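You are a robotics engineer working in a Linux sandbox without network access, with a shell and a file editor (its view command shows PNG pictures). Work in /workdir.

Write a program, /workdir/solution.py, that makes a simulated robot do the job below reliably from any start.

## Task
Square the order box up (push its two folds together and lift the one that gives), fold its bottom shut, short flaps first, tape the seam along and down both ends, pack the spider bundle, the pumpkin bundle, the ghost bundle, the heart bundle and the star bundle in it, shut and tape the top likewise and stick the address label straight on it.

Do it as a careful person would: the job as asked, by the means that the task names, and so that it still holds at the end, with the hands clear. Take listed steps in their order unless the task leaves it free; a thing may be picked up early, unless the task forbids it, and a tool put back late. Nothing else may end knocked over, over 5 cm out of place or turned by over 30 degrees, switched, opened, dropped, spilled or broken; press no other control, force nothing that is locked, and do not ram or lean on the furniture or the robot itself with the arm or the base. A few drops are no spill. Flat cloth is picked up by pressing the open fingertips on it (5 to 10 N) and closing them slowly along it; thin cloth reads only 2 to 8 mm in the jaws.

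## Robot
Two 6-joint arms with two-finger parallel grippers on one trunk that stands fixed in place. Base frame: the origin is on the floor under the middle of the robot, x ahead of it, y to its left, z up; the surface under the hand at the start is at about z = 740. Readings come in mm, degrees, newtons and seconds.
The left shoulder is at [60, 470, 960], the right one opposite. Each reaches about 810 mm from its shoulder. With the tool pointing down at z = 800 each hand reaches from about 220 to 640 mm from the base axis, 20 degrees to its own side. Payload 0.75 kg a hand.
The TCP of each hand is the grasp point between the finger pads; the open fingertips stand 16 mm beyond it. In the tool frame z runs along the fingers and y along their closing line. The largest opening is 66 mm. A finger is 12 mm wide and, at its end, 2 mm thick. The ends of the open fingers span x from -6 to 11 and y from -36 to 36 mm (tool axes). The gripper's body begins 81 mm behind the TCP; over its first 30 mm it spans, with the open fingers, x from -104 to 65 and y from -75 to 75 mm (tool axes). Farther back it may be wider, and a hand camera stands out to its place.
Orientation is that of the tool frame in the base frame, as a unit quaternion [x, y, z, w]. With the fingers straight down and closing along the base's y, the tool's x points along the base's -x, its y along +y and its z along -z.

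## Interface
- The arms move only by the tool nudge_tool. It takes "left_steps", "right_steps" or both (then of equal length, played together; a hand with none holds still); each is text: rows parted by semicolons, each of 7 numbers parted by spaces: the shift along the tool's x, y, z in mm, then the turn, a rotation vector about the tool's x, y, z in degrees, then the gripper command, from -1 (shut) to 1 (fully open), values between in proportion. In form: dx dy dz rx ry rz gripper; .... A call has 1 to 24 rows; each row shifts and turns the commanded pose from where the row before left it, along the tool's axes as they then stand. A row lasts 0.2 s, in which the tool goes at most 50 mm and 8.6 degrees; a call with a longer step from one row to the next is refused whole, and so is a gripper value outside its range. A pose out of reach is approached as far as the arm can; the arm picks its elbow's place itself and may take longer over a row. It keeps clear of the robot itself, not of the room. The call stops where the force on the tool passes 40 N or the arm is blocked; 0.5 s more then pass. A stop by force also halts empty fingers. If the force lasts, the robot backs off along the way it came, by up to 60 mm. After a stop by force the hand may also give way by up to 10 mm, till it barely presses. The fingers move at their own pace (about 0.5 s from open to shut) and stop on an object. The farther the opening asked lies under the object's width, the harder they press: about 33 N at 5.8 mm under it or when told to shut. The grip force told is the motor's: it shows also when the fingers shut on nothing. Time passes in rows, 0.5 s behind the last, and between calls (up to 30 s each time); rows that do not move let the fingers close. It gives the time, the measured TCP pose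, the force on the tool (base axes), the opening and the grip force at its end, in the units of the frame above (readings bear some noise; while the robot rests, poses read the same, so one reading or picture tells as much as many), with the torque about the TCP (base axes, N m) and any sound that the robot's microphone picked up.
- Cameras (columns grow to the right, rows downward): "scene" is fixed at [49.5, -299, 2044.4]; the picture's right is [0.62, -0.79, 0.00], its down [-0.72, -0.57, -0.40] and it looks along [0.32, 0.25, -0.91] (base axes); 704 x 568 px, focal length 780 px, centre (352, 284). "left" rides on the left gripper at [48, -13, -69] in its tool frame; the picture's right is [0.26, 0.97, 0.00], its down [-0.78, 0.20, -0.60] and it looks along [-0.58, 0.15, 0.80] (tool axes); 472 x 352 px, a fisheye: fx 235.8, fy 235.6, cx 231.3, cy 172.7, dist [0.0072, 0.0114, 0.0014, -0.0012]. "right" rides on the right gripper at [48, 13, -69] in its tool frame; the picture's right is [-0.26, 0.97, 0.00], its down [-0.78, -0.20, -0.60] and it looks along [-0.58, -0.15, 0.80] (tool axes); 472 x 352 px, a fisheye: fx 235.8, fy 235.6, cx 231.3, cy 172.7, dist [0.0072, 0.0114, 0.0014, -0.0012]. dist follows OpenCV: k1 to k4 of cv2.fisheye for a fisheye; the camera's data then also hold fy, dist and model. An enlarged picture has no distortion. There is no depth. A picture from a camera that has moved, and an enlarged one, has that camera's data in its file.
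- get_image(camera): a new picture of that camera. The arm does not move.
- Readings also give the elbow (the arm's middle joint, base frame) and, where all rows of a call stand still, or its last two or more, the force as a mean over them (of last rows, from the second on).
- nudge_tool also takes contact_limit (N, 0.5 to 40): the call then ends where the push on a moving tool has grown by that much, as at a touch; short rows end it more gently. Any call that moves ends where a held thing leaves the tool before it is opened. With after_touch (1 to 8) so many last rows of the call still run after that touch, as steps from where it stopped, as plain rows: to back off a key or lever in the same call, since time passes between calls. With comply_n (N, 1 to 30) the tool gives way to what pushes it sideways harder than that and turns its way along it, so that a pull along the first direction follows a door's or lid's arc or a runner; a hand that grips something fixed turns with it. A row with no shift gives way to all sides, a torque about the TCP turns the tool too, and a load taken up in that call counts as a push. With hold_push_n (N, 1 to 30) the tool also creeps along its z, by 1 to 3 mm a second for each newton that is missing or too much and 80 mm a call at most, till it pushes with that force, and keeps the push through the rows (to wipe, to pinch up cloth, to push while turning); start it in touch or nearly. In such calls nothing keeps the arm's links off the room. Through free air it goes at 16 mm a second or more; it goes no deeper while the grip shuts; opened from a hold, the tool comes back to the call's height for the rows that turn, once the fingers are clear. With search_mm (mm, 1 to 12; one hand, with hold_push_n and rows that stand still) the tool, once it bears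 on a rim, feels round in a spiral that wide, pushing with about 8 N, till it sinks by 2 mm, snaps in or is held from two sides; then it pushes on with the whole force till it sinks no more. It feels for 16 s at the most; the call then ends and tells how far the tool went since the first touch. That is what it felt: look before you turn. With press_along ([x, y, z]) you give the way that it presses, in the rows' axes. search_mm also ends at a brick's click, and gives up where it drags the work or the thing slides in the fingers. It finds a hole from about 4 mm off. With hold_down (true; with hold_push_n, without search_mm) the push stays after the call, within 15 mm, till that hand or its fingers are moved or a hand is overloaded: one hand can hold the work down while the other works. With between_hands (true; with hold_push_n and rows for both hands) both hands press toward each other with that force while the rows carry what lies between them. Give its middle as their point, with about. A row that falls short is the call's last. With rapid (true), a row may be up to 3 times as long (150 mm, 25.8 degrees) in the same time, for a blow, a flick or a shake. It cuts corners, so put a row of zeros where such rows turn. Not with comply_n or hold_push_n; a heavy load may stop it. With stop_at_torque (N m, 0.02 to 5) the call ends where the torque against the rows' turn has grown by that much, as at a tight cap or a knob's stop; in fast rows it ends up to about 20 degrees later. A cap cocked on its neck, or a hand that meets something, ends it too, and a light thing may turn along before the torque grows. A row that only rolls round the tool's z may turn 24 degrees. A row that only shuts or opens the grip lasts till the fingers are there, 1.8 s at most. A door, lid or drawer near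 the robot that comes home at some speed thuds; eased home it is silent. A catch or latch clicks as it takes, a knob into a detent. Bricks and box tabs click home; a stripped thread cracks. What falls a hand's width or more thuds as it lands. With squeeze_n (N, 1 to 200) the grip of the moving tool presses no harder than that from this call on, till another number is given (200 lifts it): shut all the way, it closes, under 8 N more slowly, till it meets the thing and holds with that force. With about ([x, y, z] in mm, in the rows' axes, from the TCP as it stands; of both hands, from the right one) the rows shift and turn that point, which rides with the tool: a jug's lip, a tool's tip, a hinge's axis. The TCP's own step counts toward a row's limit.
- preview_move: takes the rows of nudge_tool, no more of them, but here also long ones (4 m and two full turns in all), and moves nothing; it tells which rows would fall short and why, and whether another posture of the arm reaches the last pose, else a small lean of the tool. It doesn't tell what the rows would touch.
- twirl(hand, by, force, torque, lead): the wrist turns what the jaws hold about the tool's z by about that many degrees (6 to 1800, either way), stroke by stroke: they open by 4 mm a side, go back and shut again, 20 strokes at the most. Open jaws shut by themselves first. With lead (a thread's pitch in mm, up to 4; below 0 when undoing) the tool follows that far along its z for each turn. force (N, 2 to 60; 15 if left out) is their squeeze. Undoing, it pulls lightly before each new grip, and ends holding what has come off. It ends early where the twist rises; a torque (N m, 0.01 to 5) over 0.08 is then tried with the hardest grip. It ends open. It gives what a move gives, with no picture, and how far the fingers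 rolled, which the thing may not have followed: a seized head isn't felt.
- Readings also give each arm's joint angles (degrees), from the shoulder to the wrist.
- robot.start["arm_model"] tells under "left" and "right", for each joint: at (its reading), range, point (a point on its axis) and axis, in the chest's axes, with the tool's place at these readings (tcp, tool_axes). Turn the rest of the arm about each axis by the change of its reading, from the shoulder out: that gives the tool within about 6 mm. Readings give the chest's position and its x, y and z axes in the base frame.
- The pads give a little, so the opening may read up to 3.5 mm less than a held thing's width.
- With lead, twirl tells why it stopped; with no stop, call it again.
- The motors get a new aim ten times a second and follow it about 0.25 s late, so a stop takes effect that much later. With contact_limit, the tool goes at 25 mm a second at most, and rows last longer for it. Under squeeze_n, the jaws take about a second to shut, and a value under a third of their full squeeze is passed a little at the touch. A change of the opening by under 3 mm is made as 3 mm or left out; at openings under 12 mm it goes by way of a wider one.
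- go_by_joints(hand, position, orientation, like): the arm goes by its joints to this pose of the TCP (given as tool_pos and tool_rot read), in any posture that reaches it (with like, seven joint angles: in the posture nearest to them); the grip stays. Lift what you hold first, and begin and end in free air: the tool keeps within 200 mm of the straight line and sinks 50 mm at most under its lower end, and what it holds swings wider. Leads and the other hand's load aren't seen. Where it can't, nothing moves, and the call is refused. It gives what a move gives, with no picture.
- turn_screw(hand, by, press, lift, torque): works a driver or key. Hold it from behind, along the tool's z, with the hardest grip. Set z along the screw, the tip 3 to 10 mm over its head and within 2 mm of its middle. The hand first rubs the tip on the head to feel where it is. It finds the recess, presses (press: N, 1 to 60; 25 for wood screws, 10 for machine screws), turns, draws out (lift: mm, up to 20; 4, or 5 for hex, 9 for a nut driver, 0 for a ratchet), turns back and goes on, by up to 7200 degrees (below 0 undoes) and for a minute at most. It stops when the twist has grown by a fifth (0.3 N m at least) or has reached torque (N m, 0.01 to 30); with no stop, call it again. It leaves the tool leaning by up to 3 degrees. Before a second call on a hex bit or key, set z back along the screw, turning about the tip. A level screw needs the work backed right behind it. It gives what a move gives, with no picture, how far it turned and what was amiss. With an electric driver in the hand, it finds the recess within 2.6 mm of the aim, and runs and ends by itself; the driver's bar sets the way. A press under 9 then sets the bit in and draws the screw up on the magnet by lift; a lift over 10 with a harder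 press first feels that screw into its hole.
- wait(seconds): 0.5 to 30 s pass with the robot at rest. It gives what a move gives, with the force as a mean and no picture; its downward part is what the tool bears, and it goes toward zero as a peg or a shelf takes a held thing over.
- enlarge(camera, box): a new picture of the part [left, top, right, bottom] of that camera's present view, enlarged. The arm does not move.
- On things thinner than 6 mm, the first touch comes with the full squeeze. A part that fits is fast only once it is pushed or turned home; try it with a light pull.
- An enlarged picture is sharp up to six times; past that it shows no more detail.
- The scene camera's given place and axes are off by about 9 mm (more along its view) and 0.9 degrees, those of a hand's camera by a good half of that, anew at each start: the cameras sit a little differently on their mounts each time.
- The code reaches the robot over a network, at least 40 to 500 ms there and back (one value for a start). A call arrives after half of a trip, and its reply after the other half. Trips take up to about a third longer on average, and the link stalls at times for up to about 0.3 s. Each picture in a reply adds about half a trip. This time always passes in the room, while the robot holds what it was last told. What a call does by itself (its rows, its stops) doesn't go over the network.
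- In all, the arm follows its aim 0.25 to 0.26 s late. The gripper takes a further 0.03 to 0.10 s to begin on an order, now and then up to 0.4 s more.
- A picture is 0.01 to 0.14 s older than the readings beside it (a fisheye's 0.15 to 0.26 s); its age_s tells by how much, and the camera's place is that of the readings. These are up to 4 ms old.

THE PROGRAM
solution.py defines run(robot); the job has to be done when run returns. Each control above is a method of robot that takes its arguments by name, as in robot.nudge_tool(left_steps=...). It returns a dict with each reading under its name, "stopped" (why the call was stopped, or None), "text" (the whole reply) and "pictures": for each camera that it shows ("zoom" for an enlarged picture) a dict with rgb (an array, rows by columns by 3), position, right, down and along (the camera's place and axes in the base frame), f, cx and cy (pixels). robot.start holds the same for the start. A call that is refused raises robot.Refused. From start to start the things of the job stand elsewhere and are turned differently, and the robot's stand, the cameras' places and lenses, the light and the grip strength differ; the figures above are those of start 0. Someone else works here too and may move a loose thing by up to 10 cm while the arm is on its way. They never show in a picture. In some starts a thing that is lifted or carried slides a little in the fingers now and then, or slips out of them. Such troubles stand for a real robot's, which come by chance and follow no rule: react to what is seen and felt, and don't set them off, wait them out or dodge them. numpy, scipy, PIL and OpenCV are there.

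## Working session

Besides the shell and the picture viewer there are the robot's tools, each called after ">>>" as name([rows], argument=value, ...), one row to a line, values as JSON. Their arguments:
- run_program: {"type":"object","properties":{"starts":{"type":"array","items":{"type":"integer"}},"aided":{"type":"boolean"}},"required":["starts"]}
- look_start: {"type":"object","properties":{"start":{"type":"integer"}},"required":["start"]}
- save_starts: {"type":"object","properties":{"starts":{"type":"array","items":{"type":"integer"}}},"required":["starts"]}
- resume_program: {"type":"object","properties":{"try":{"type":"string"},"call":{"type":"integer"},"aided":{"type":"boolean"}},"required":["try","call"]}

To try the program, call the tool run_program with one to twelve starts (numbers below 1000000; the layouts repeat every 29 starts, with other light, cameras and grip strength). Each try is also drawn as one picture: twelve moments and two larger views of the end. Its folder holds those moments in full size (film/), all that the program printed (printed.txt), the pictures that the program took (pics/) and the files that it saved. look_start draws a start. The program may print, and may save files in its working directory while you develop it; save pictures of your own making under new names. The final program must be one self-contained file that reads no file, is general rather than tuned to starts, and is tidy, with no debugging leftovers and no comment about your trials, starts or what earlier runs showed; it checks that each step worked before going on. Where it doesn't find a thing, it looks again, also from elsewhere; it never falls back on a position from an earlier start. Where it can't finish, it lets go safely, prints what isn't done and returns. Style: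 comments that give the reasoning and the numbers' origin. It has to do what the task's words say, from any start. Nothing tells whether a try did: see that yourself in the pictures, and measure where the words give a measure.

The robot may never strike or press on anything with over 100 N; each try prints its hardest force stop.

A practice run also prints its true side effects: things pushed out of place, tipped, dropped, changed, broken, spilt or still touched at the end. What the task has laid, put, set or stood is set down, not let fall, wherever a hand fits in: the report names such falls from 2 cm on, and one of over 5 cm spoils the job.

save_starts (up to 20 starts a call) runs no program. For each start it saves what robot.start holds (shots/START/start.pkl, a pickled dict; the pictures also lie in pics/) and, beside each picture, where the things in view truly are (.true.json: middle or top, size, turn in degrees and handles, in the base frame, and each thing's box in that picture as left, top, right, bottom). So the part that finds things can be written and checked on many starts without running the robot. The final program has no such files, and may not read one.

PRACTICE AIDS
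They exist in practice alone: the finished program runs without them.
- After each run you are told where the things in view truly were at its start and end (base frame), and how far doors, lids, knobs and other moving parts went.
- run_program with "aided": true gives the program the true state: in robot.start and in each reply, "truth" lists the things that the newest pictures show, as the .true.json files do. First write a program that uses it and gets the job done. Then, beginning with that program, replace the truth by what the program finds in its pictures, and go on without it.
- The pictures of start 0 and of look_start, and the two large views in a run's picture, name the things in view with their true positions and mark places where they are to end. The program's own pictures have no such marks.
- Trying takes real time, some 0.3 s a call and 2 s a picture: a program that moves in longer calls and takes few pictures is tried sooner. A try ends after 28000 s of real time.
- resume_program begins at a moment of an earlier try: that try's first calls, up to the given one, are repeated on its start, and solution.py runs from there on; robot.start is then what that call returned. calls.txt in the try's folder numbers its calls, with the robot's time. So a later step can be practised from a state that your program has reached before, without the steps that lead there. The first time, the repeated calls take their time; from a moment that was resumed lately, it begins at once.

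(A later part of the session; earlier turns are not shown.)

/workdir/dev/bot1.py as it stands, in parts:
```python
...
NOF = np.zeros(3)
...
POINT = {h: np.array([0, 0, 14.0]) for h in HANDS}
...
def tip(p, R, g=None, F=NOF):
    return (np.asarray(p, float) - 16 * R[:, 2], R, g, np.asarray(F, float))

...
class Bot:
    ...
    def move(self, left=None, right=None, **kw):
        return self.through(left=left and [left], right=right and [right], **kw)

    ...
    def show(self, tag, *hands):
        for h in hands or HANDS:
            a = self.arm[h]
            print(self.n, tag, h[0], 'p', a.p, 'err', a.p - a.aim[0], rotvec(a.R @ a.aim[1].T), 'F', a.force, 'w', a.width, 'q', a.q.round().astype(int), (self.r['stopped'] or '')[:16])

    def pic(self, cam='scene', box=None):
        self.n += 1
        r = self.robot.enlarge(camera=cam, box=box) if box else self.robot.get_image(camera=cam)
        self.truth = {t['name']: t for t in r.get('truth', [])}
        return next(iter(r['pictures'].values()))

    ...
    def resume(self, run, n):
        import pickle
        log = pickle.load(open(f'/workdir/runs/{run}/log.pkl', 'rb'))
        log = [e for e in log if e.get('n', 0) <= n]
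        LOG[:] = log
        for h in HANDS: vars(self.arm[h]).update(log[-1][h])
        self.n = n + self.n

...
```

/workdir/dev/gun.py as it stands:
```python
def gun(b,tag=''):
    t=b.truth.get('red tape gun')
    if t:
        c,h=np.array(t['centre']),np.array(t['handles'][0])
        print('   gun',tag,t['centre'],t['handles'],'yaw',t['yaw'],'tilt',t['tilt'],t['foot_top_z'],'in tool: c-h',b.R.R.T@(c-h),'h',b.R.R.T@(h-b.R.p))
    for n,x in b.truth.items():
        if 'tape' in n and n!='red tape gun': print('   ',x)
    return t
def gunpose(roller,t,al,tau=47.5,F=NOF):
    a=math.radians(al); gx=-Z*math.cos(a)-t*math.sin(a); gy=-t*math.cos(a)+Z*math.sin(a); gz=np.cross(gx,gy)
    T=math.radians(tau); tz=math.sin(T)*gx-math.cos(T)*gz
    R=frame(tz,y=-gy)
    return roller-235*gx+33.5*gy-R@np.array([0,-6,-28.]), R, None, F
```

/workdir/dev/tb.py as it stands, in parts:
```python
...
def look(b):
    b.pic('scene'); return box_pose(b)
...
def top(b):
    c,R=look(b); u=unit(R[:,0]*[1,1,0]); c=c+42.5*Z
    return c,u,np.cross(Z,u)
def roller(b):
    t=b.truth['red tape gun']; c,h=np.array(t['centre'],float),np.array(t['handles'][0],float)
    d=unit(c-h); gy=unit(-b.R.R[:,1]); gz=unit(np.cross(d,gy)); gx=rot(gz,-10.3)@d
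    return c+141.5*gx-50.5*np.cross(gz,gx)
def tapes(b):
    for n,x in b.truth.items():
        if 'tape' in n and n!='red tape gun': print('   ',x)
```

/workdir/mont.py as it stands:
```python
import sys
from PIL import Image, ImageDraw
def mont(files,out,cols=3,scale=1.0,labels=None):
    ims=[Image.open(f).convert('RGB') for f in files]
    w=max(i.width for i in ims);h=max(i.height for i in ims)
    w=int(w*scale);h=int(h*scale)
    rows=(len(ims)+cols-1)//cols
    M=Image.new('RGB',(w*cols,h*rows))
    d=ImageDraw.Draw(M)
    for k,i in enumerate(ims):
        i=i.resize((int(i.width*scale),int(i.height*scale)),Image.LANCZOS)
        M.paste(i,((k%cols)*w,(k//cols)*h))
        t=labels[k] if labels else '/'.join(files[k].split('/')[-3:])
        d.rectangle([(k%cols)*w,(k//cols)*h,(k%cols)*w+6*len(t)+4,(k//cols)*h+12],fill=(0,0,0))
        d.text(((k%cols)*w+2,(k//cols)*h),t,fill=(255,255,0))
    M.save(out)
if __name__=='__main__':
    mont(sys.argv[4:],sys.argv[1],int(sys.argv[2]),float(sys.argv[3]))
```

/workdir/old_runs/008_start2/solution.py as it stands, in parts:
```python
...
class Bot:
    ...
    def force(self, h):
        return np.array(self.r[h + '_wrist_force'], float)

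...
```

>>> resume_program(try="032_start2", call=158, aided=true)

```text
start 2: the program ran to its end; ended at 310 s after 42 calls; force stops 0; side effects: order carton back bottom is still touched; order carton front bottom is still touched; tape gun is still touched; picture: runs/035_start2/film.png
truly, at the start (base frame, mm): order box middle [449.0, -92.0, 742.0], turned -102.0 degrees; spider bundle middle [346.0, 327.0, 769.0], turned 8.0 degrees; order box inside top [410.0, -84.0, 818.0], turned -102.0 degrees; pumpkin bundle middle [311.0, 230.0, 769.0], turned 8.0 degrees; ghost bundle middle [404.0, 242.0, 769.0], turned 8.0 degrees; heart bundle middle [323.0, 136.0, 769.0], turned 8.0 degrees; star bundle middle [417.0, 148.0, 769.0], turned 8.0 degrees; address label middle [649.0, -312.0, 815.0], turned -86.0 degrees; order picking board middle [358.0, 233.0, 747.0], turned 8.0 degrees; order box front bottom flap middle [367.0, -75.0, 742.0], turned to 0.0 degrees (shut 90.0, open 0.0); order box left bottom flap middle [377.0, -42.0, 748.0], turned to 0.0 degrees (shut 90.0, open 0.0); order box back bottom flap middle [336.0, -222.0, 751.0], turned to 0.0 degrees (shut 90.0, open 0.0); order box left wall middle [456.0, -58.0, 748.0], turned to 2.0 degrees (shut 90.0, open 0.0); dust cap middle [535.0, 360.0, 760.0], turned -90.0 degrees; order box back wall middle [418.0, -239.0, 751.0], turned to 178.0 degrees (shut 90.0, open 0.0); spacer ring middle [535.0, 430.0, 764.0], turned -90.0 degrees
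truly, at the end (base frame, mm): order box middle [312.0, -148.0, 861.0], turned -49.0 degrees; spider bundle middle [346.0, 327.0, 769.0], turned 8.0 degrees; order box inside top [370.0, -98.0, 901.0], turned -49.0 degrees; pumpkin bundle middle [311.0, 230.0, 769.0], turned 8.0 degrees; ghost bundle middle [404.0, 242.0, 769.0], turned 8.0 degrees; heart bundle middle [323.0, 136.0, 769.0], turned 8.0 degrees; star bundle middle [417.0, 148.0, 769.0], turned 8.0 degrees; address label middle [649.0, -312.0, 815.0], turned -86.0 degrees; order box front bottom flap middle [341.0, -123.0, 907.0], turned to 90.3 degrees (shut 90.0, open 0.0); order box left bottom flap middle [323.0, -44.0, 903.0], turned to 90.0 degrees (shut 90.0, open 0.0); order box back bottom flap middle [401.0, -75.0, 907.0], turned to 90.3 degrees (shut 90.0, open 0.0); red tape gun middle [435.0, -203.0, 1052.0], turned -60.0 degrees; order box left wall middle [298.0, -14.0, 861.0], turned to 88.9 degrees (shut 90.0, open 0.0); order box right bottom flap middle [420.0, -154.0, 903.0], turned to 90.0 degrees (shut 90.0, open 0.0); order box back wall middle [430.0, -50.0, 861.0], turned to 91.1 degrees (shut 90.0, open 0.0); order box right wall middle [444.0, -184.0, 861.0], turned to 88.9 degrees (shut 90.0, open 0.0)
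truly, parts that move: order box front bottom flap turns from 90 (shut) to 0 (open) degrees: 0 at the start, 0 to 90.3 on the way, 90.3 at the end; order box left bottom flap turns from 90 (shut) to 0 (open) degrees: 0 at the start, 0 to 90 on the way, 90 at the end; order box back bottom flap turns from 90 (shut) to 0 (open) degrees: 0 at the start, 0 to 90.3 on the way, 90.3 at the end; order box left wall turns from 90 (shut) to 0 (open) degrees: 2 at the start, 2 to 89 on the way, 88.9 at the end; order box back wall turns from 90 (shut) to 0 (open) degrees: 178 at the start, 91 to 178 on the way, 91.1 at the end; order box right bottom flap turns from 90 (shut) to 0 (open) degrees: 87.7 at the start, 87.7 to 90 on the way, 90 at the end; order box left top flap turns from 90 (shut) to 0 (open) degrees: 0 at the start, 0 to 0 on the way, 0 at the end; order box right wall turns from 90 (shut) to 0 (open) degrees: 89 at the start, 88.9 to 89 on the way, 88.9 at the end
88
    box c [ 371.  -111.5  860.8] yaw -50.2 w [  -0.7    0.6 -100. ] res 3.7 bb=47 b=91 fb=42 lb=87 lt=0 l=89 rb=88
167 hold l p [349.7 -82.1 925.8] err [-1.7  5.8  2.7] [0.8 0.  0.4] F [  8.  -16.8  29.1] w 65.2 q [ 66  33  77 -21  32  30] 
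    box c [ 371.2 -103.1  860.9] yaw -49.8 w [  -0.4    0.5 -100. ] res 3.7 bb=90 b=91 fb=90 lb=90 lt=0 l=89 rb=90 r=89
180 ready r p [ 492.9 -218.9 1166.6] err [-0.7 -0.1  1.7] [-0. -0. -0.] F [ 0.9 -0.1 -6.4] w 21.6 q [ 30   2  78   2  57 -14] 
    box c [ 372.  -100.   860.5] yaw -49.6 w [   0.    0. -100.] res 2.5 bb=90 b=91 fb=90 lb=90 l=89 rb=90 r=89
   gun  [505.0, -246.0, 1101.0] [[483.0, -228.0, 1191.0]] yaw -26.0 tilt 93 [940.0, 1262.0] in tool: c-h [ 59.  -15.1  72.1] h [ -6.4  -4.  -26.8]
off [ -8.8 -17.3  -5.9]
    box c [371.8 -99.5 860.5] yaw -49.5 w [   0.1    0.  -100. ] res 2.6 bb=90 b=91 fb=90 lb=90 l=89 rb=90 r=89
[ 1.5 -3.1 -2.3]
STATE 187 array([ -8.8, -17.3,  -5.9])
188 125 -55 r p [ 451.1 -196.3 1058.7] err [-5.   5.7 -5.2] [ 2.6  3.  -2.5] F [ 8.  -0.5 -2.9] w 22.8 q [ 36  -2 103  -3  38  -2] 
    box c [371.3 -99.5 860.5] yaw -49.4 w [   0.1    0.  -100. ] res 2.6 bb=90 b=91 fb=90 lb=90 l=89 rb=90 r=89
    roller 122.93155323070359 -1.5403882299889387 -63.778075110506734
   !! heard: rip
190 125 -10 r p [ 452.3 -193.4 1104. ] err [-3.8  8.6 -4.9] [ 2.7  2.8 -2.2] F [ 2.6 -2.7 -6.9] w 22.8 q [36 -3 95 -2 46 -3] 
    box c [371.1 -99.5 860.5] yaw -49.4 w [   0.1    0.  -100. ] res 2.5 bb=90 b=91 fb=90 lb=90 l=89 rb=90 r=89
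    roller 122.84800821301766 2.806417148822873 -18.906785975701723
192 122 8 r p [ 448.2 -195.6 1114. ] err [ -5.7   3.8 -13.4] [ 1.3  3.8 -2.4] F [ 2.2 -3.5 -7.2] w 22.8 q [36 -3 92 -3 50 -2] 
    box c [371.  -99.5 860.5] yaw -49.4 w [   0.    0. -100.] res 2.5 bb=90 b=91 fb=90 lb=90 l=89 rb=90 r=89
    roller 125.12810734214062 -7.806480017211189 -8.56725689348093
194 100 12 r p [ 438.1 -186.3 1114.5] err [ -1.6  -3.7 -16.4] [-2.1  2.3 -0.3] F [ 3.1 -0.4 -4.8] w 22.8 q [39 -3 92 -7 51 -1] 
    box c [371.  -99.  860.5] yaw -49.6 w [   0.    0. -100.] res 2.5 bb=90 b=91 fb=90 lb=90 l=89 rb=90 r=89
    roller 124.62031347183421 -16.488136493981823 -8.905789656604497
197 50 12 r p [ 415.7 -158.8 1110.2] err [  8.3 -14.4 -20.7] [-6.4  0.4  1. ] F [ 3.2 -9.6 -6.6] w 24.8 q [ 47  -2  91 -16  54   5] 
    box c [371.  -99.  860.5] yaw -49.6 w [   0.    0. -100.] res 2.5 bb=90 b=91 fb=90 lb=90 l=89 rb=90 r=89
    roller 123.61528725691295 -22.265296274821043 -7.7485119000414215
```

```bash
cd /workdir; ls runs/035_start2/pics | tail; cat runs/035_start2/calls.txt | tail -22; python3 mont.py v/a.png 2 1.0 $(ls runs/035_start2/pics/*left.png | tail -3) $(ls runs/035_start2/pics/*zoom.png | tail -1)
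```

```text
240_scene.json
240_scene.png
241_left.json
241_left.png
243_scene.json
243_scene.png
244_left.json
244_left.png
245_zoom.json
245_zoom.png
179 288.7 s nudge_tool
180 289.7 s nudge_tool
181 289.9 s get_image
182 292.3 s nudge_tool
183 293.4 s nudge_tool
184 294.4 s nudge_tool
185 295.4 s nudge_tool
186 295.7 s get_image
187 296.1 s get_image
188 297.8 s nudge_tool
189 298.1 s get_image
190 300.7 s nudge_tool
191 301.0 s get_image
192 302.7 s nudge_tool
193 303.0 s get_image
194 304.9 s nudge_tool
195 305.1 s get_image
196 305.6 s get_image
197 308.3 s nudge_tool
198 308.6 s get_image
199 309.0 s get_image
200 309.5 s enlarge
```

View /workdir/runs/035_start2/film.png

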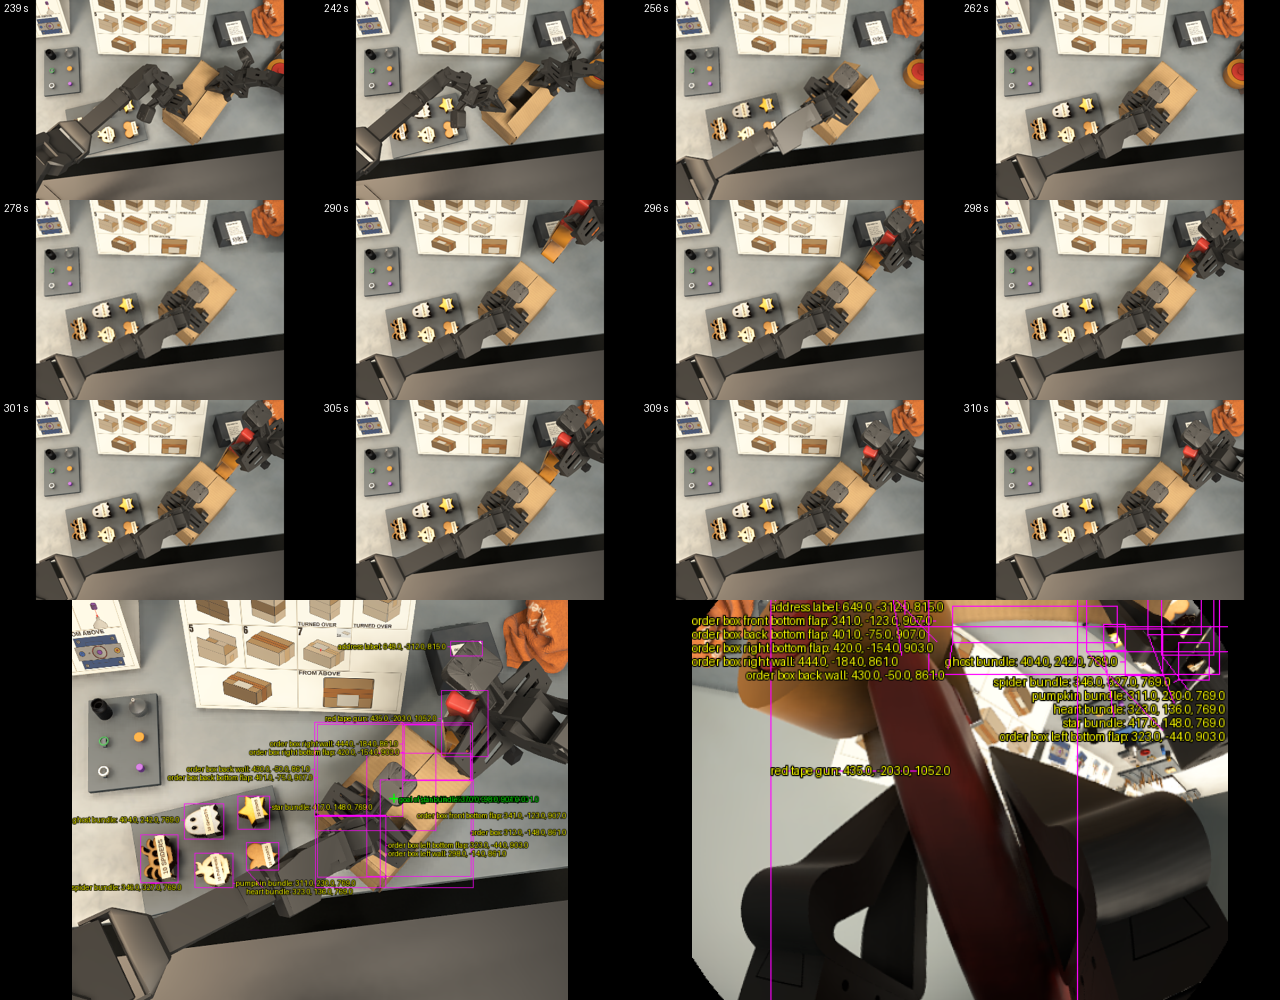

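View /workdir/v/a.png

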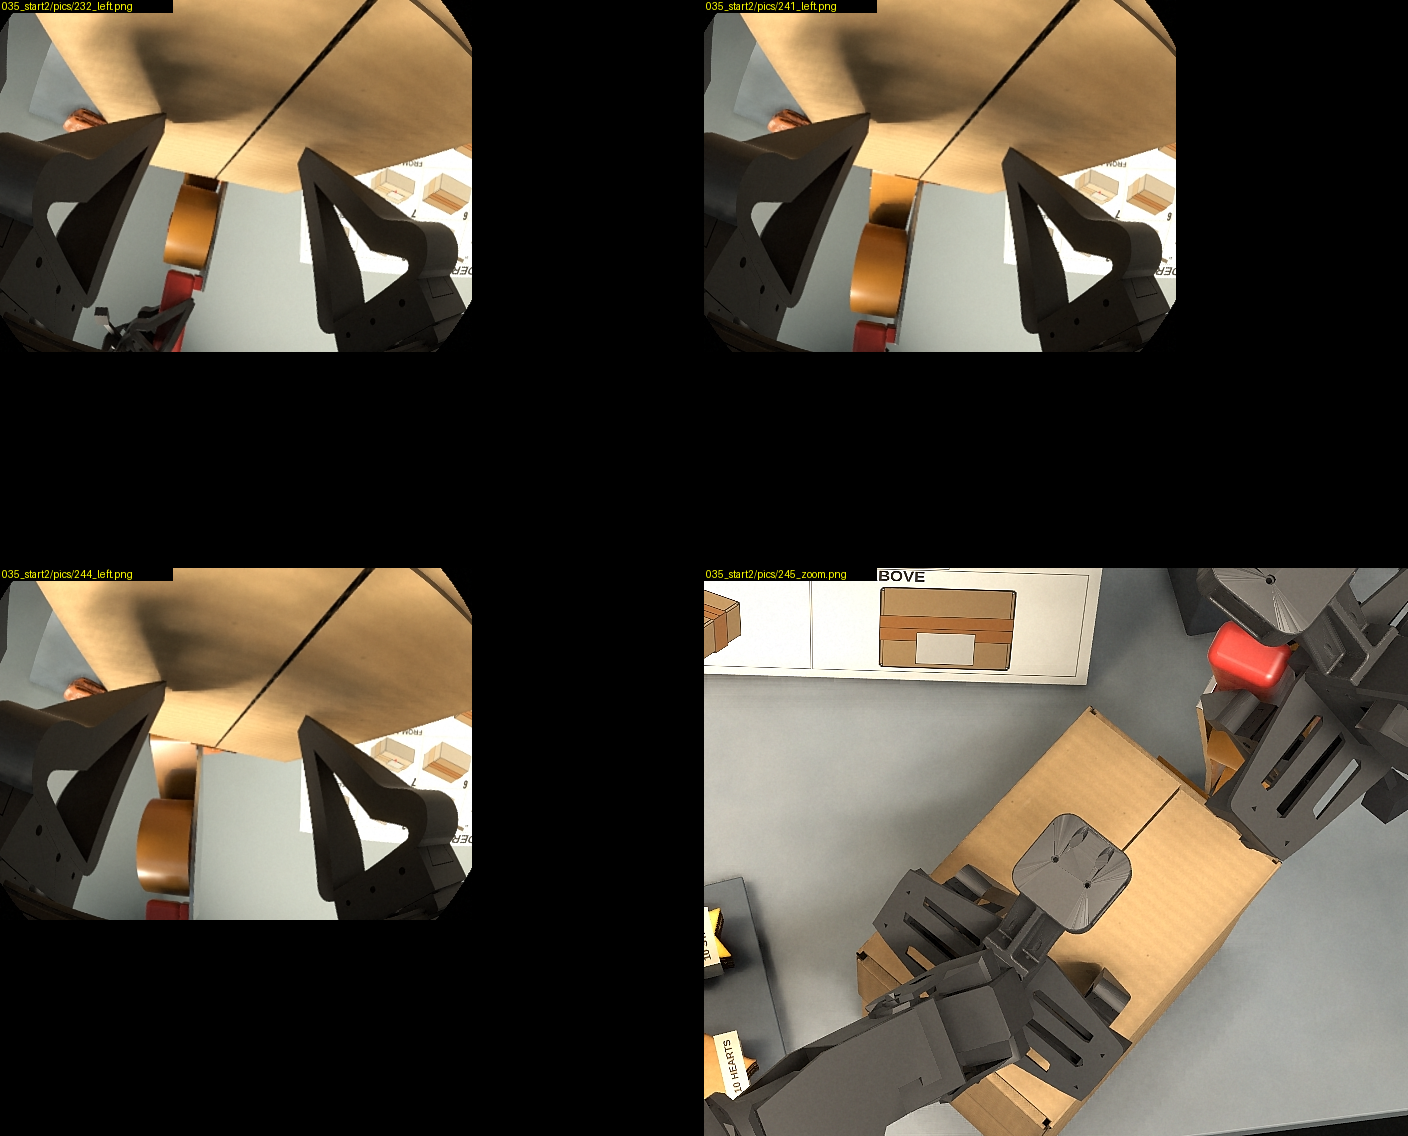

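```bash
cd /workdir
cat > dev/t10.py <<'E'
def main(robot):
    b=Bot(robot); b.resume('035_start2',190)
    POINT['right']=np.array([159,27,145.])
    c,u,e=top(b)
    RL=b.L.aim[1]
    P=lambda uu,z: c+uu*u+(5.3+z)*Z
    off=np.array([ -8.8, -17.3,  -5.9])
    def at(uu,z,F,al=8,step=6):
        b.move(right=gunpose(P(uu,z)+off,-u,al,F=F),step=step,free=False); b.show('%d %d'%(uu,z),'right'); look(b); r=roller(b)-P(0,0); print('    roller %.1f %.1f %.1f'%(r@u,r@e,r[2])); tapes(b)
    at(125.5,10,-3*u); at(122,24,NOF); at(100,22,NOF); at(90,12,-5*Z); b.pic('left'); at(50,12,-5*Z); b.pic('left')
    b.move(left=tip(c-70*u+8*Z,RL,F=-10*Z),free=False); look(b)
    at(10,12,-5*Z); b.pic('left')
    b.move(left=tip(c-90*u+30*Z,RL),free=False); look(b); b.move(left=tip(c-200*u+40*Z,RL),free=False); look(b); b.pic('left')
    print('STATE',b.n)
    at(-50,12,-5*Z); b.pic('left'); at(-100,12,-5*Z);  b.pic('left'); b.pic('scene',[300,100,600,400])
E
cat dev/base.py dev/bot1.py dev/gun.py dev/tb.py dev/t10.py > solution.py
```

```text
(no output)
```

>>> resume_program(try="035_start2", call=190, aided=true)

```text
start 2: the program ran to its end; ended at 329 s after 30 calls; force stops 0; side effects: tape gun is still touched; picture: runs/036_start2/film.png
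truly, at the start (base frame, mm): order box middle [449.0, -92.0, 742.0], turned -102.0 degrees; spider bundle middle [346.0, 327.0, 769.0], turned 8.0 degrees; order box inside top [410.0, -84.0, 818.0], turned -102.0 degrees; pumpkin bundle middle [311.0, 230.0, 769.0], turned 8.0 degrees; ghost bundle middle [404.0, 242.0, 769.0], turned 8.0 degrees; heart bundle middle [323.0, 136.0, 769.0], turned 8.0 degrees; star bundle middle [417.0, 148.0, 769.0], turned 8.0 degrees; address label middle [649.0, -312.0, 815.0], turned -86.0 degrees; order picking board middle [358.0, 233.0, 747.0], turned 8.0 degrees; order box front bottom flap middle [367.0, -75.0, 742.0], turned to 0.0 degrees (shut 90.0, open 0.0); order box left bottom flap middle [377.0, -42.0, 748.0], turned to 0.0 degrees (shut 90.0, open 0.0); order box back bottom flap middle [336.0, -222.0, 751.0], turned to 0.0 degrees (shut 90.0, open 0.0); order box left wall middle [456.0, -58.0, 748.0], turned to 2.0 degrees (shut 90.0, open 0.0); dust cap middle [535.0, 360.0, 760.0], turned -90.0 degrees; order box back wall middle [418.0, -239.0, 751.0], turned to 178.0 degrees (shut 90.0, open 0.0); spacer ring middle [535.0, 430.0, 764.0], turned -90.0 degrees
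truly, at the end (base frame, mm): order box middle [285.0, -111.0, 861.0], turned -50.0 degrees; spider bundle middle [346.0, 327.0, 769.0], turned 8.0 degrees; pumpkin bundle middle [311.0, 230.0, 769.0], turned 8.0 degrees; ghost bundle middle [404.0, 242.0, 769.0], turned 8.0 degrees; heart bundle middle [323.0, 136.0, 769.0], turned 8.0 degrees; star bundle middle [417.0, 148.0, 769.0], turned 8.0 degrees; address label middle [649.0, -312.0, 815.0], turned -86.0 degrees; red tape gun middle [322.0, -60.0, 1067.0], turned -54.0 degrees; order box left bottom flap middle [297.0, -7.0, 903.0], turned to 90.0 degrees (shut 90.0, open 0.0); order box left wall middle [274.0, 23.0, 861.0], turned to 88.9 degrees (shut 90.0, open 0.0); order box front bottom flap middle [314.0, -87.0, 907.0], turned to 90.3 degrees (shut 90.0, open 0.0); order box left top flap middle [274.0, 23.0, 781.0], turned to 0.0 degrees (shut 90.0, open 0.0); order box back bottom flap middle [375.0, -40.0, 907.0], turned to 90.2 degrees (shut 90.0, open 0.0); order box back wall middle [405.0, -15.0, 861.0], turned to 91.1 degrees (shut 90.0, open 0.0); order box right bottom flap middle [392.0, -120.0, 903.0], turned to 90.0 degrees (shut 90.0, open 0.0); order box front top flap middle [284.0, -111.0, 778.0], turned to -0.6 degrees (shut 90.0, open 0.0)
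truly, parts that move: order box front bottom flap turns from 90 (shut) to 0 (open) degrees: 0 at the start, 0 to 90.3 on the way, 90.3 at the end; order box left bottom flap turns from 90 (shut) to 0 (open) degrees: 0 at the start, 0 to 90 on the way, 90 at the end; order box back bottom flap turns from 90 (shut) to 0 (open) degrees: 0 at the start, 0 to 90.3 on the way, 90.2 at the end; order box left wall turns from 90 (shut) to 0 (open) degrees: 2 at the start, 2 to 89 on the way, 88.9 at the end; order box back wall turns from 90 (shut) to 0 (open) degrees: 178 at the start, 91 to 178 on the way, 91.1 at the end; order box right bottom flap turns from 90 (shut) to 0 (open) degrees: 87.7 at the start, 87.7 to 90 on the way, 90 at the end; order box left top flap turns from 90 (shut) to 0 (open) degrees: 0 at the start, 0 to 0 on the way, 0 at the end; order box right wall turns from 90 (shut) to 0 (open) degrees: 89 at the start, 88.9 to 89 on the way, 88.9 at the end
129.3] err [-3.9  7.1  0.8] [ 1.7  1.3 -0.4] F [-3.5 -3.7 -6.4] w 22.0 q [36 -3 90 -2 50 -6] 
    box c [371.  -99.5 860.5] yaw -49.4 w [   0.    0. -100.] res 2.5 bb=90 b=91 fb=90 lb=90 l=89 rb=90 r=89
    roller 118.0 5.1 6.6
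194 122 24 r p [ 455.1 -193.9 1142.1] err [ 0.7  1.2 -0.4] [ 0.3  0.4 -0.7] F [-2.7 -3.5 -7.5] w 21.6 q [36 -2 87 -4 52 -6] 
    box c [371.  -99.1 860.5] yaw -49.6 w [  -0.    -0.1 -100. ] res 2.5 bb=90 b=91 fb=90 lb=90 l=89 rb=90 r=89
    roller 121.9 1.3 19.5
196 100 22 r p [ 441.5 -177.4 1137.5] err [ 1.4  1.  -3. ] [-0.1  0.5 -0.2] F [ 4.5  3.  -2.2] w 21.6 q [40 -2 88 -7 52 -2] 
    box c [371.  -99.  860.5] yaw -49.6 w [   0.    0. -100.] res 2.5 bb=90 b=91 fb=90 lb=90 l=89 rb=90 r=89
    roller 102.5 0.2 14.1
   !! heard: rip
198 90 12 r p [ 432.6 -176.  1136.2] err [-1.  -5.2  5.7] [-0.  -0.9  0.1] F [ 3.3  1.5 10. ] w 21.6 q [41 -4 91 -8 50  0] 
    box c [371.  -99.  860.5] yaw -49.6 w [   0.    0. -100.] res 2.5 bb=90 b=91 fb=90 lb=90 l=89 rb=90 r=89
    roller 100.4 -1.2 12.6
   !! heard: rip
201 50 12 r p [ 409.4 -144.  1136.3] err [ 1.8 -3.5  5.8] [-0.3 -1.   0.1] F [-0.5 -4.   5.9] w 21.6 q [ 48  -3  90 -14  52   8] 
    box c [370.7 -99.  860.7] yaw -49.7 w [  -0.6    0.5 -100. ] res 3.5 bb=90 b=91 fb=90 lb=90 lt=0 l=89 rb=90
    roller 63.3 -3.0 12.2
   !! heard: rip
    box c [346.8 -63.7 860.7] yaw -50.9 w [  -0.7    0.6 -100. ] res 3.8 bb=90 b=91 fb=90 lb=90 lt=0 l=89 rb=90
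206 10 12 r p [ 382.4 -113.  1135. ] err [ 0.9 -2.9  4.5] [-0.2 -0.6 -0. ] F [-0.1 -4.4  4. ] w 21.6 q [ 54  -2  88 -19  54  16] 
    box c [345.8 -64.  860.8] yaw -50.8 w [  -0.6    0.6 -100. ] res 3.7 bb=90 b=91 fb=90 lb=90 lt=0 l=89 rb=90
    roller 18.1 -13.8 11.6
    box c [344.8 -63.  860.8] yaw -50.8 w [  -0.6    0.6 -100. ] res 3.7 bb=90 b=91 fb=90 lb=90 lt=0 l=89 rb=90
    box c [344.8 -63.  860.8] yaw -50.8 w [  -0.6    0.6 -100. ] res 3.7 bb=90 b=91 fb=90 lb=90 lt=0 l=89 rb=90
STATE 213
214 -50 12 r p [ 343.4  -65.9 1135.4] err [ 1.  -1.3  4.9] [-0.1 -0.4 -0.1] F [-1.6 -4.2  4.1] w 21.6 q [ 63   2  83 -25  58  26] 
    box c [344.7 -63.3 861.4] yaw -51.0 w [   0.    0. -100.] res 3.6 bb=90 b=91 fb=90 ft=-1 lb=90 lt=0 l=89
    roller -43.2 -14.4 11.8
   !! heard: snap
217 -100 12 r p [ 310.4  -27.8 1135.8] err [ 0.5 -1.2  5.3] [-0.1 -0.8 -0. ] F [ 0.3 -2.5  5.7] w 21.6 q [ 70   7  78 -29  62  32] 
    box c [344.7 -63.3 861.4] yaw -51.0 w [   0.    0. -100.] res 3.6 bb=90 b=91 fb=90 ft=-1 lb=90 lt=0 l=89
    roller -90.8 -13.9 11.4
```

```bash
cd /workdir; python3 mont.py v/a.png 3 1.0 $(ls runs/036_start2/pics/*left.png | tail -6); cp $(ls runs/036_start2/pics/*zoom.png | tail -1) v/b.png; head -8 runs/036_start2/printed.txt | cut -c1-200
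```

```text
    box c [371.1 -99.5 860.5] yaw -49.4 w [   0.1    0.  -100. ] res 2.5 bb=90 b=91 fb=90 lb=90 l=89 rb=90 r=89
192 125 10 r p [ 452.8 -190.7 1129.3] err [-3.9  7.1  0.8] [ 1.7  1.3 -0.4] F [-3.5 -3.7 -6.4] w 22.0 q [36 -3 90 -2 50 -6] 
    box c [371.  -99.5 860.5] yaw -49.4 w [   0.    0. -100.] res 2.5 bb=90 b=91 fb=90 lb=90 l=89 rb=90 r=89
    roller 118.0 5.1 6.6
194 122 24 r p [ 455.1 -193.9 1142.1] err [ 0.7  1.2 -0.4] [ 0.3  0.4 -0.7] F [-2.7 -3.5 -7.5] w 21.6 q [36 -2 87 -4 52 -6] 
    box c [371.  -99.1 860.5] yaw -49.6 w [  -0.    -0.1 -100. ] res 2.5 bb=90 b=91 fb=90 lb=90 l=89 rb=90 r=89
    roller 121.9 1.3 19.5
196 100 22 r p [ 441.5 -177.4 1137.5] err [ 1.4  1.  -3. ] [-0.1  0.5 -0.2] F [ 4.5  3.  -2.2] w 21.6 q [40 -2 88 -7 52 -2] 
```

View /workdir/v/a.png

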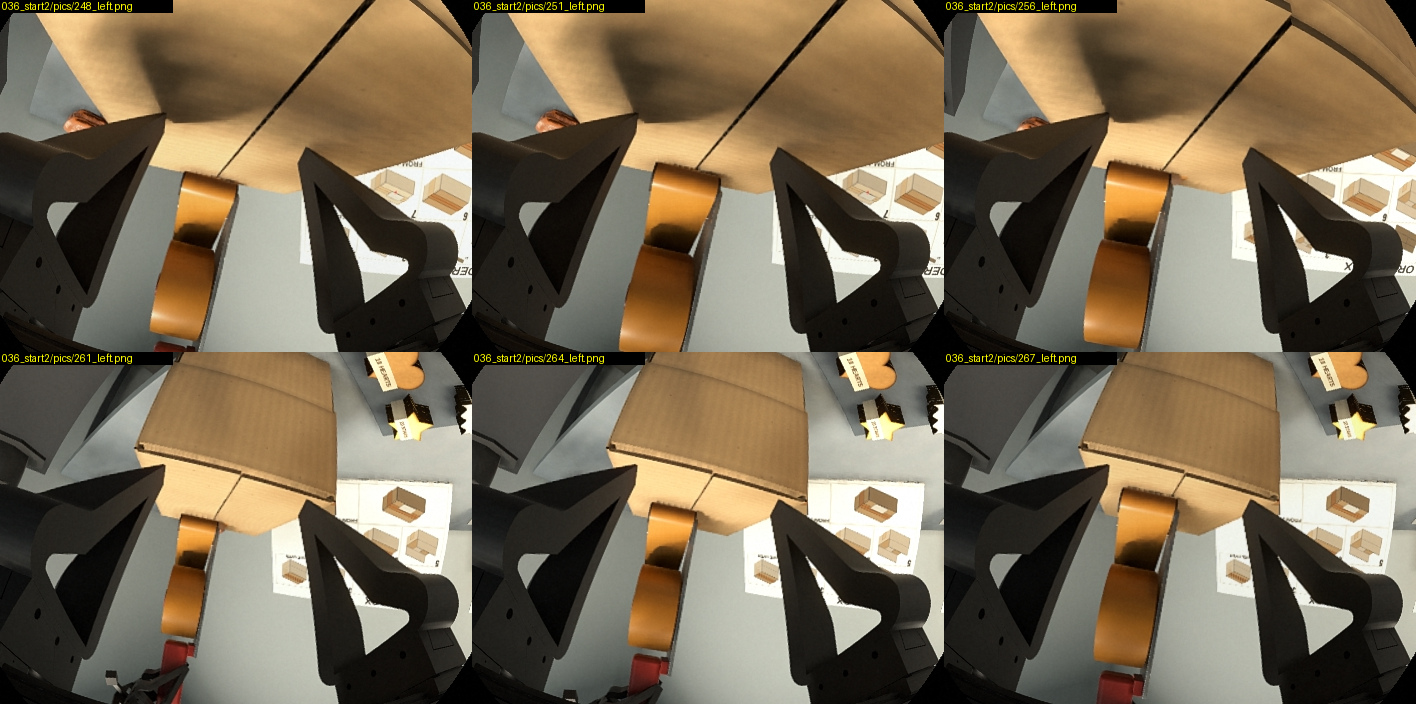

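View /workdir/v/b.png

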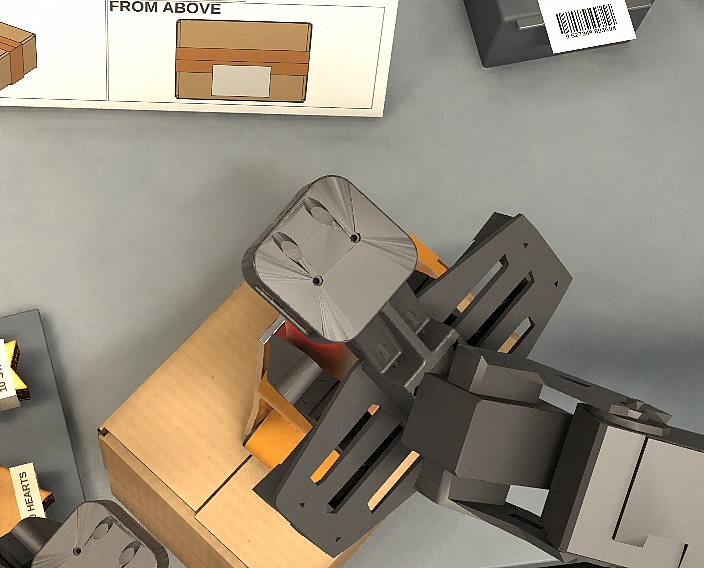

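```bash
cd /workdir; tail -3 runs/036_start2/calls.txt; cat > dev/t11.py <<'E'
def main(robot):
    b=Bot(robot); b.resume('036_start2',217)
    p,R=b.R.aim
    b.move(right=(p+30*Z,R),step=10); look(b); b.pic('left')
    b.move(right=(p+70*Z,R),step=10); look(b); b.pic('left')
    b.move(right=(p+70*Z+[60,-350,0],R),step=25); look(b); b.pic('scene',[300,200,560,450])
E
cat dev/base.py dev/bot1.py dev/gun.py dev/tb.py dev/t11.py > solution.py
```

```text
218 328.3 s get_image
219 328.8 s get_image
220 329.2 s enlarge
```

>>> resume_program(try="036_start2", call=217, aided=true)

```text
start 2: the program ran to its end; ended at 338 s after 9 calls; force stops 0; side effects: tape gun is still touched; picture: runs/037_start2/film.png
truly, at the start (base frame, mm): order box middle [449.0, -92.0, 742.0], turned -102.0 degrees; spider bundle middle [346.0, 327.0, 769.0], turned 8.0 degrees; order box inside top [410.0, -84.0, 818.0], turned -102.0 degrees; pumpkin bundle middle [311.0, 230.0, 769.0], turned 8.0 degrees; ghost bundle middle [404.0, 242.0, 769.0], turned 8.0 degrees; heart bundle middle [323.0, 136.0, 769.0], turned 8.0 degrees; star bundle middle [417.0, 148.0, 769.0], turned 8.0 degrees; address label middle [649.0, -312.0, 815.0], turned -86.0 degrees; order picking board middle [358.0, 233.0, 747.0], turned 8.0 degrees; order box front bottom flap middle [367.0, -75.0, 742.0], turned to 0.0 degrees (shut 90.0, open 0.0); order box left bottom flap middle [377.0, -42.0, 748.0], turned to 0.0 degrees (shut 90.0, open 0.0); order box back bottom flap middle [336.0, -222.0, 751.0], turned to 0.0 degrees (shut 90.0, open 0.0); order box left wall middle [456.0, -58.0, 748.0], turned to 2.0 degrees (shut 90.0, open 0.0); dust cap middle [535.0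, 360.0, 760.0], turned -90.0 degrees; order box back wall middle [418.0, -239.0, 751.0], turned to 178.0 degrees (shut 90.0, open 0.0); spacer ring middle [535.0, 430.0, 764.0], turned -90.0 degrees
truly, at the end (base frame, mm): order box middle [284.0, -112.0, 861.0], turned -50.0 degrees; spider bundle middle [346.0, 327.0, 769.0], turned 8.0 degrees; order box inside top [343.0, -63.0, 901.0], turned -50.0 degrees; pumpkin bundle middle [311.0, 230.0, 769.0], turned 8.0 degrees; ghost bundle middle [404.0, 242.0, 769.0], turned 8.0 degrees; heart bundle middle [323.0, 136.0, 769.0], turned 8.0 degrees; star bundle middle [417.0, 148.0, 769.0], turned 8.0 degrees; address label middle [649.0, -312.0, 815.0], turned -86.0 degrees; red tape gun middle [379.0, -408.0, 1138.0], turned -33.0 degrees; order box left bottom flap middle [297.0, -7.0, 903.0], turned to 90.0 degrees (shut 90.0, open 0.0); order box left wall middle [273.0, 22.0, 861.0], turned to 88.9 degrees (shut 90.0, open 0.0); order box front bottom flap middle [313.0, -87.0, 907.0], turned to 90.3 degrees (shut 90.0, open 0.0); order box back bottom flap middle [375.0, -40.0, 907.0], turned to 90.2 degrees (shut 90.0, open 0.0); order box left top flap middle [273.0, 22.0, 782.0], turned to 0.0 degrees (shut 90.0, open 0.0); order box back wall middle [404.0, -16.0, 861.0], turned to 91.1 degrees (shut 90.0, open 0.0); order box right bottom flap middle [391.0, -120.0, 903.0], turned to 90.0 degrees (shut 90.0, open 0.0)
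truly, parts that move: order box front bottom flap turns from 90 (shut) to 0 (open) degrees: 0 at the start, 0 to 90.3 on the way, 90.3 at the end; order box left bottom flap turns from 90 (shut) to 0 (open) degrees: 0 at the start, 0 to 90 on the way, 90 at the end; order box back bottom flap turns from 90 (shut) to 0 (open) degrees: 0 at the start, 0 to 90.3 on the way, 90.2 at the end; order box left wall turns from 90 (shut) to 0 (open) degrees: 2 at the start, 2 to 89 on the way, 88.9 at the end; order box back wall turns from 90 (shut) to 0 (open) degrees: 178 at the start, 91 to 178 on the way, 91.1 at the end; order box right bottom flap turns from 90 (shut) to 0 (open) degrees: 90 at the start, 90 to 90 on the way, 90 at the end; order box right wall turns from 90 (shut) to 0 (open) degrees: 89 at the start, 88.9 to 89 on the way, 88.9 at the end; order box left top flap turns from 90 (shut) to 0 (open) degrees: 0 at the start, 0 to 0 on the way, 0 at the end
    box c [343.8 -64.  860.8] yaw -50.8 w [  -0.6    0.6 -100. ] res 3.7 bb=90 b=91 fb=90 lb=90 lt=0 l=89 rb=90
    box c [343.8 -64.  860.8] yaw -50.8 w [  -0.6    0.6 -100. ] res 3.7 bb=90 b=91 fb=90 lb=90 lt=0 l=89 rb=90
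    box c [343.8 -64.  860.8] yaw -50.8 w [  -0.6    0.6 -100. ] res 3.7 bb=90 b=91 fb=90 lb=90 lt=0 l=89 rb=90
```

```bash
cd /workdir; python3 mont.py v/a.png 3 0.8 $(ls runs/037_start2/pics/*left.png | tail -2) $(ls runs/037_start2/pics/*zoom.png | tail -1)
```

```text
(no output)
```

View /workdir/v/a.png

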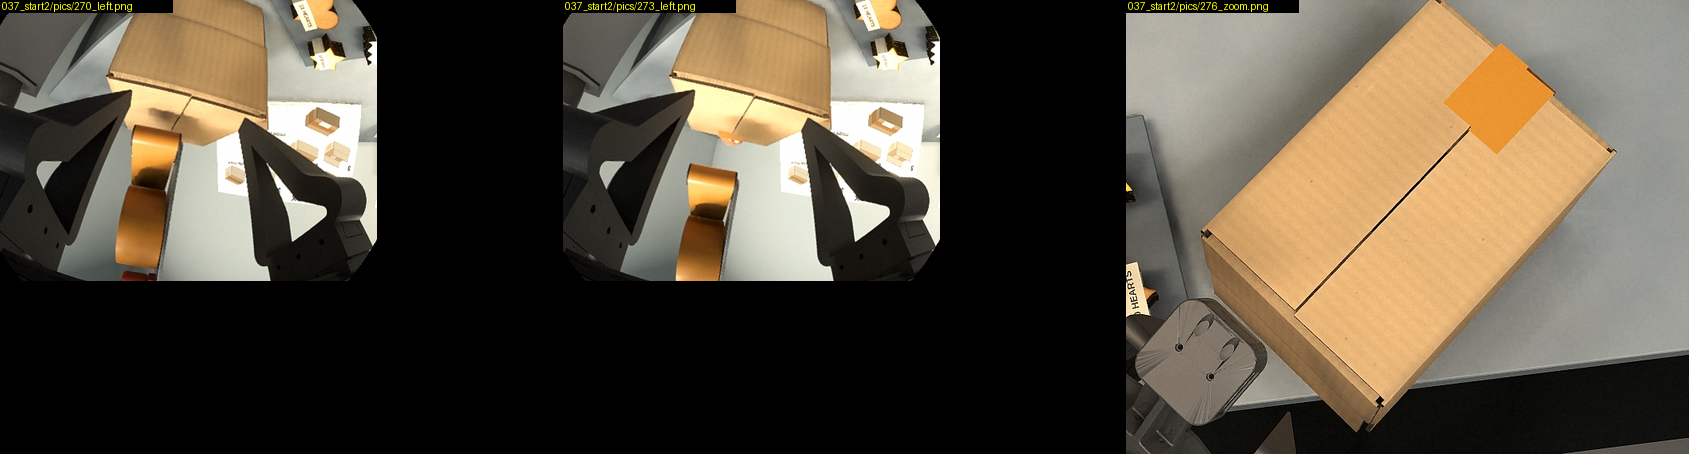

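```bash
cd /workdir
cat >> dev/tb.py <<'E'
class Taper:
    def __init__(s,b,off):
        s.b=b; s.off=np.array(off,float); s.c,s.u,s.e=top(b); POINT['right']=np.array([159,27,145.])
    def at(s,uu,z,F=(0,0),al=8,ee=0,step=6,see=True):
        b=s.b; P=s.c+uu*s.u+ee*s.e+(5.3+z)*Z
        b.move(right=gunpose(P+s.off,-s.u,al,F=F[0]*s.u+F[1]*Z),step=step,free=False)
        if see:
            import io,contextlib
            with contextlib.redirect_stdout(io.StringIO()): c,u,e=top(b)
            r=roller(b)-c-5.3*Z
            print(b.n,'aim',uu,ee,z,F,al,'roller %.0f %.0f %.0f'%(r@u,r@e,r[2]),'box',(c-s.c)@np.array([s.u,s.e,Z]).T,'yaw %.1f'%math.degrees(math.atan2(u[1],u[0])),'F',b.R.force@np.array([s.u,s.e,Z]).T,'w',b.R.width)
E
cat > dev/t10.py <<'E'
def main(robot):
    b=Bot(robot); b.resume('036_start2',201)
    T=Taper(b,[ -8.8+2, -17.3+2,  -5.9]); c,u,e=T.c,T.u,T.e
    RL=b.L.aim[1]
    b.move(left=tip(c-20*u+8*Z,RL),free=False); b.move(left=tip(c-20*u+40*Z,RL),free=False); b.move(left=tip(c-260*u+40*Z,RL),free=False)
    T.at(50,12,(0,-5)); print('STATE',b.n)
    for uu in (20,-10,-40,-70,-100): T.at(uu,12,(0,-5))
    b.pic('left'); print('STATE',b.n)
    T.at(-115,13,(0,-2),al=25); T.at(-128,8,al=28); T.at(-128,-10,al=28); T.at(-126,-30,al=28); T.at(-124,-55,al=28); b.pic('left')
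    T.at(-150,-55,al=28); T.at(-180,-45,al=28); b.pic('left'); T.at(-180,0,al=20);T.at(-180,40,al=20); b.pic('left')
    p,R=b.R.aim
    b.move(right=(p+30*Z+[160,-450,0],R),step=25); look(b); b.pic('scene',[300,200,560,450]); b.pic('left')
E
cat dev/base.py dev/bot1.py dev/gun.py dev/tb.py dev/t10.py > solution.py
```

```text
(no output)
```

>>> resume_program(try="036_start2", call=201, aided=true)

```text
start 2: the program ran to its end; ended at 362 s after 42 calls; force stops 0; side effects: tape gun is still touched; picture: runs/038_start2/film.png
truly, at the start (base frame, mm): order box middle [449.0, -92.0, 742.0], turned -102.0 degrees; spider bundle middle [346.0, 327.0, 769.0], turned 8.0 degrees; order box inside top [410.0, -84.0, 818.0], turned -102.0 degrees; pumpkin bundle middle [311.0, 230.0, 769.0], turned 8.0 degrees; ghost bundle middle [404.0, 242.0, 769.0], turned 8.0 degrees; heart bundle middle [323.0, 136.0, 769.0], turned 8.0 degrees; star bundle middle [417.0, 148.0, 769.0], turned 8.0 degrees; address label middle [649.0, -312.0, 815.0], turned -86.0 degrees; order picking board middle [358.0, 233.0, 747.0], turned 8.0 degrees; order box front bottom flap middle [367.0, -75.0, 742.0], turned to 0.0 degrees (shut 90.0, open 0.0); order box left bottom flap middle [377.0, -42.0, 748.0], turned to 0.0 degrees (shut 90.0, open 0.0); order box back bottom flap middle [336.0, -222.0, 751.0], turned to 0.0 degrees (shut 90.0, open 0.0); order box left wall middle [456.0, -58.0, 748.0], turned to 2.0 degrees (shut 90.0, open 0.0); dust cap middle [535.0, 360.0, 760.0], turned -90.0 degrees; order box back wall middle [418.0, -239.0, 751.0], turned to 178.0 degrees (shut 90.0, open 0.0); spacer ring middle [535.0, 430.0, 764.0], turned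 -90.0 degrees
truly, at the end (base frame, mm): order box middle [272.0, -106.0, 861.0], turned -73.0 degrees; spider bundle middle [346.0, 327.0, 769.0], turned 8.0 degrees; order box inside top [346.0, -84.0, 901.0], turned -73.0 degrees; pumpkin bundle middle [311.0, 230.0, 769.0], turned 8.0 degrees; ghost bundle middle [404.0, 242.0, 769.0], turned 8.0 degrees; heart bundle middle [323.0, 136.0, 769.0], turned 8.0 degrees; star bundle middle [417.0, 148.0, 769.0], turned 8.0 degrees; address label middle [649.0, -312.0, 815.0], turned -86.0 degrees; red tape gun middle [398.0, -427.0, 1124.0], turned -67.0 degrees; order box left wall middle [314.0, 22.0, 861.0], turned to 88.9 degrees (shut 90.0, open 0.0); order box left bottom flap middle [324.0, -15.0, 903.0], turned to 90.0 degrees (shut 90.0, open 0.0); order box left top flap middle [314.0, 21.0, 782.0], turned to 0.5 degrees (shut 90.0, open 0.0); order box front bottom flap middle [309.0, -95.0, 907.0], turned to 90.3 degrees (shut 90.0, open 0.0); order box back bottom flap middle [384.0, -75.0, 907.0], turned to 90.2 degrees (shut 90.0, open 0.0); order box front top flap middle [273.0, -106.0, 778.0], turned to 1.0 degrees (shut 90.0, open 0.0); order picking board middle [358.0, 233.0, 747.0], turned 8.0 degrees
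truly, parts that move: order box front bottom flap turns from 90 (shut) to 0 (open) degrees: 0 at the start, 0 to 90.3 on the way, 90.3 at the end; order box left bottom flap turns from 90 (shut) to 0 (open) degrees: 0 at the start, 0 to 90 on the way, 90 at the end; order box back bottom flap turns from 90 (shut) to 0 (open) degrees: 0 at the start, 0 to 90.3 on the way, 90.2 at the end; order box left wall turns from 90 (shut) to 0 (open) degrees: 2 at the start, 2 to 89 on the way, 88.9 at the end; order box back wall turns from 90 (shut) to 0 (open) degrees: 178 at the start, 91 to 178 on the way, 91.1 at the end; order box right bottom flap turns from 90 (shut) to 0 (open) degrees: 90 at the start, 90 to 90 on the way, 90 at the end; order box right wall turns from 90 (shut) to 0 (open) degrees: 89 at the start, 88.9 to 89 on the way, 88.9 at the end; order box left top flap turns from 90 (shut) to 0 (open) degrees: 0 at the start, 0 to 0.5 on the way, 0.5 at the end
    box c [371.  -99.  860.5] yaw -49.6 w [   0.    0. -100.] res 2.5 bb=90 b=91 fb=90 lb=90 l=89 rb=90 r=89
207 aim 50 0 12 (0, -5) 8 roller 63 -0 12 box [-0.3 -2.7  0.4] yaw -49.4 F [ 1.8 -3.8  5.5] w 21.8
STATE 207
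   !! heard: rip
209 aim 20 0 12 (0, -5) 8 roller 30 -5 12 box [ 0.  -3.   0.2] yaw -49.7 F [ 2.4 -3.2  4.6] w 21.6
   !! heard: rip
211 aim -10 0 12 (0, -5) 8 roller -0 -2 12 box [ 0.  -3.   0.2] yaw -49.7 F [ 2.4 -2.4  4.6] w 21.6
   !! heard: rip
213 aim -40 0 12 (0, -5) 8 roller -28 -2 12 box [ 0.  -3.   0.2] yaw -49.7 F [ 2.8 -3.6  4.9] w 21.6
   !! heard: rip
215 aim -70 0 12 (0, -5) 8 roller -57 -3 12 box [ 0.  -3.   0.2] yaw -49.7 F [ 2.7 -1.9  5.8] w 21.6
   !! heard: rip
217 aim -100 0 12 (0, -5) 8 roller -86 -1 12 box [ 0.  -3.   0.2] yaw -49.7 F [ 4.1 -3.8  5.4] w 21.6
STATE 218
   !! heard: rip
220 aim -115 0 13 (0, -2) 25 roller -97 -3 10 box [-1.  -3.4  2. ] yaw -49.9 F [ 5.3 -4.1  1.6] w 21.8
222 aim -128 0 8 (0, 0) 28 roller -104 1 6 box [-6.5 -3.3  6.5] yaw -49.8 F [ 6.7 -4.2  2.3] w 21.8
224 aim -128 0 -10 (0, 0) 28 roller -94 0 12 box [ 0.1 -3.3  1. ] yaw -49.8 F [-6.   4.1 12.9] w 23.2
   !! heard: rip
226 aim -126 0 -30 (0, 0) 28 roller -70 4 12 box [ 0.3 -6.1  1. ] yaw -49.8 F [-6.1  5.7 15.5] w 25.2
228 aim -124 0 -55 (0, 0) 28 roller -38 -18 10 box [ 0.3 -6.3  1. ] yaw -50.0 F [-5.3  4.6 16. ] w 31.2
231 aim -150 0 -55 (0, 0) 28 roller -42 -23 10 box [-0.3 -6.8  1. ] yaw -49.8 F [18.2 -8.8  8. ] w 32.6
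233 aim -180 0 -45 (0, 0) 28 roller -70 -40 9 box [-0.3 -6.8  1.2] yaw -49.8 F [ 33.4 -15.    3.3] w 27.8
   !! heard: snap
236 aim -180 0 0 (0, 0) 20 roller -109 -113 -16 box [-30.5 -26.7   1. ] yaw -67.3 F [  5.5   0.1 -12.2] w 19.0
238 aim -180 0 40 (0, 0) 20 roller -118 -115 35 box [-27.1 -10.3   1. ] yaw -73.8 F [ 7.9 -5.8 -9. ] w 19.0
    box c [345.6 -85.  861.5] yaw -73.8 w [   0.2   -0.  -100. ] res 3.6 bb=90 fb=90 ft=1 lb=90 lt=0 l=89
```

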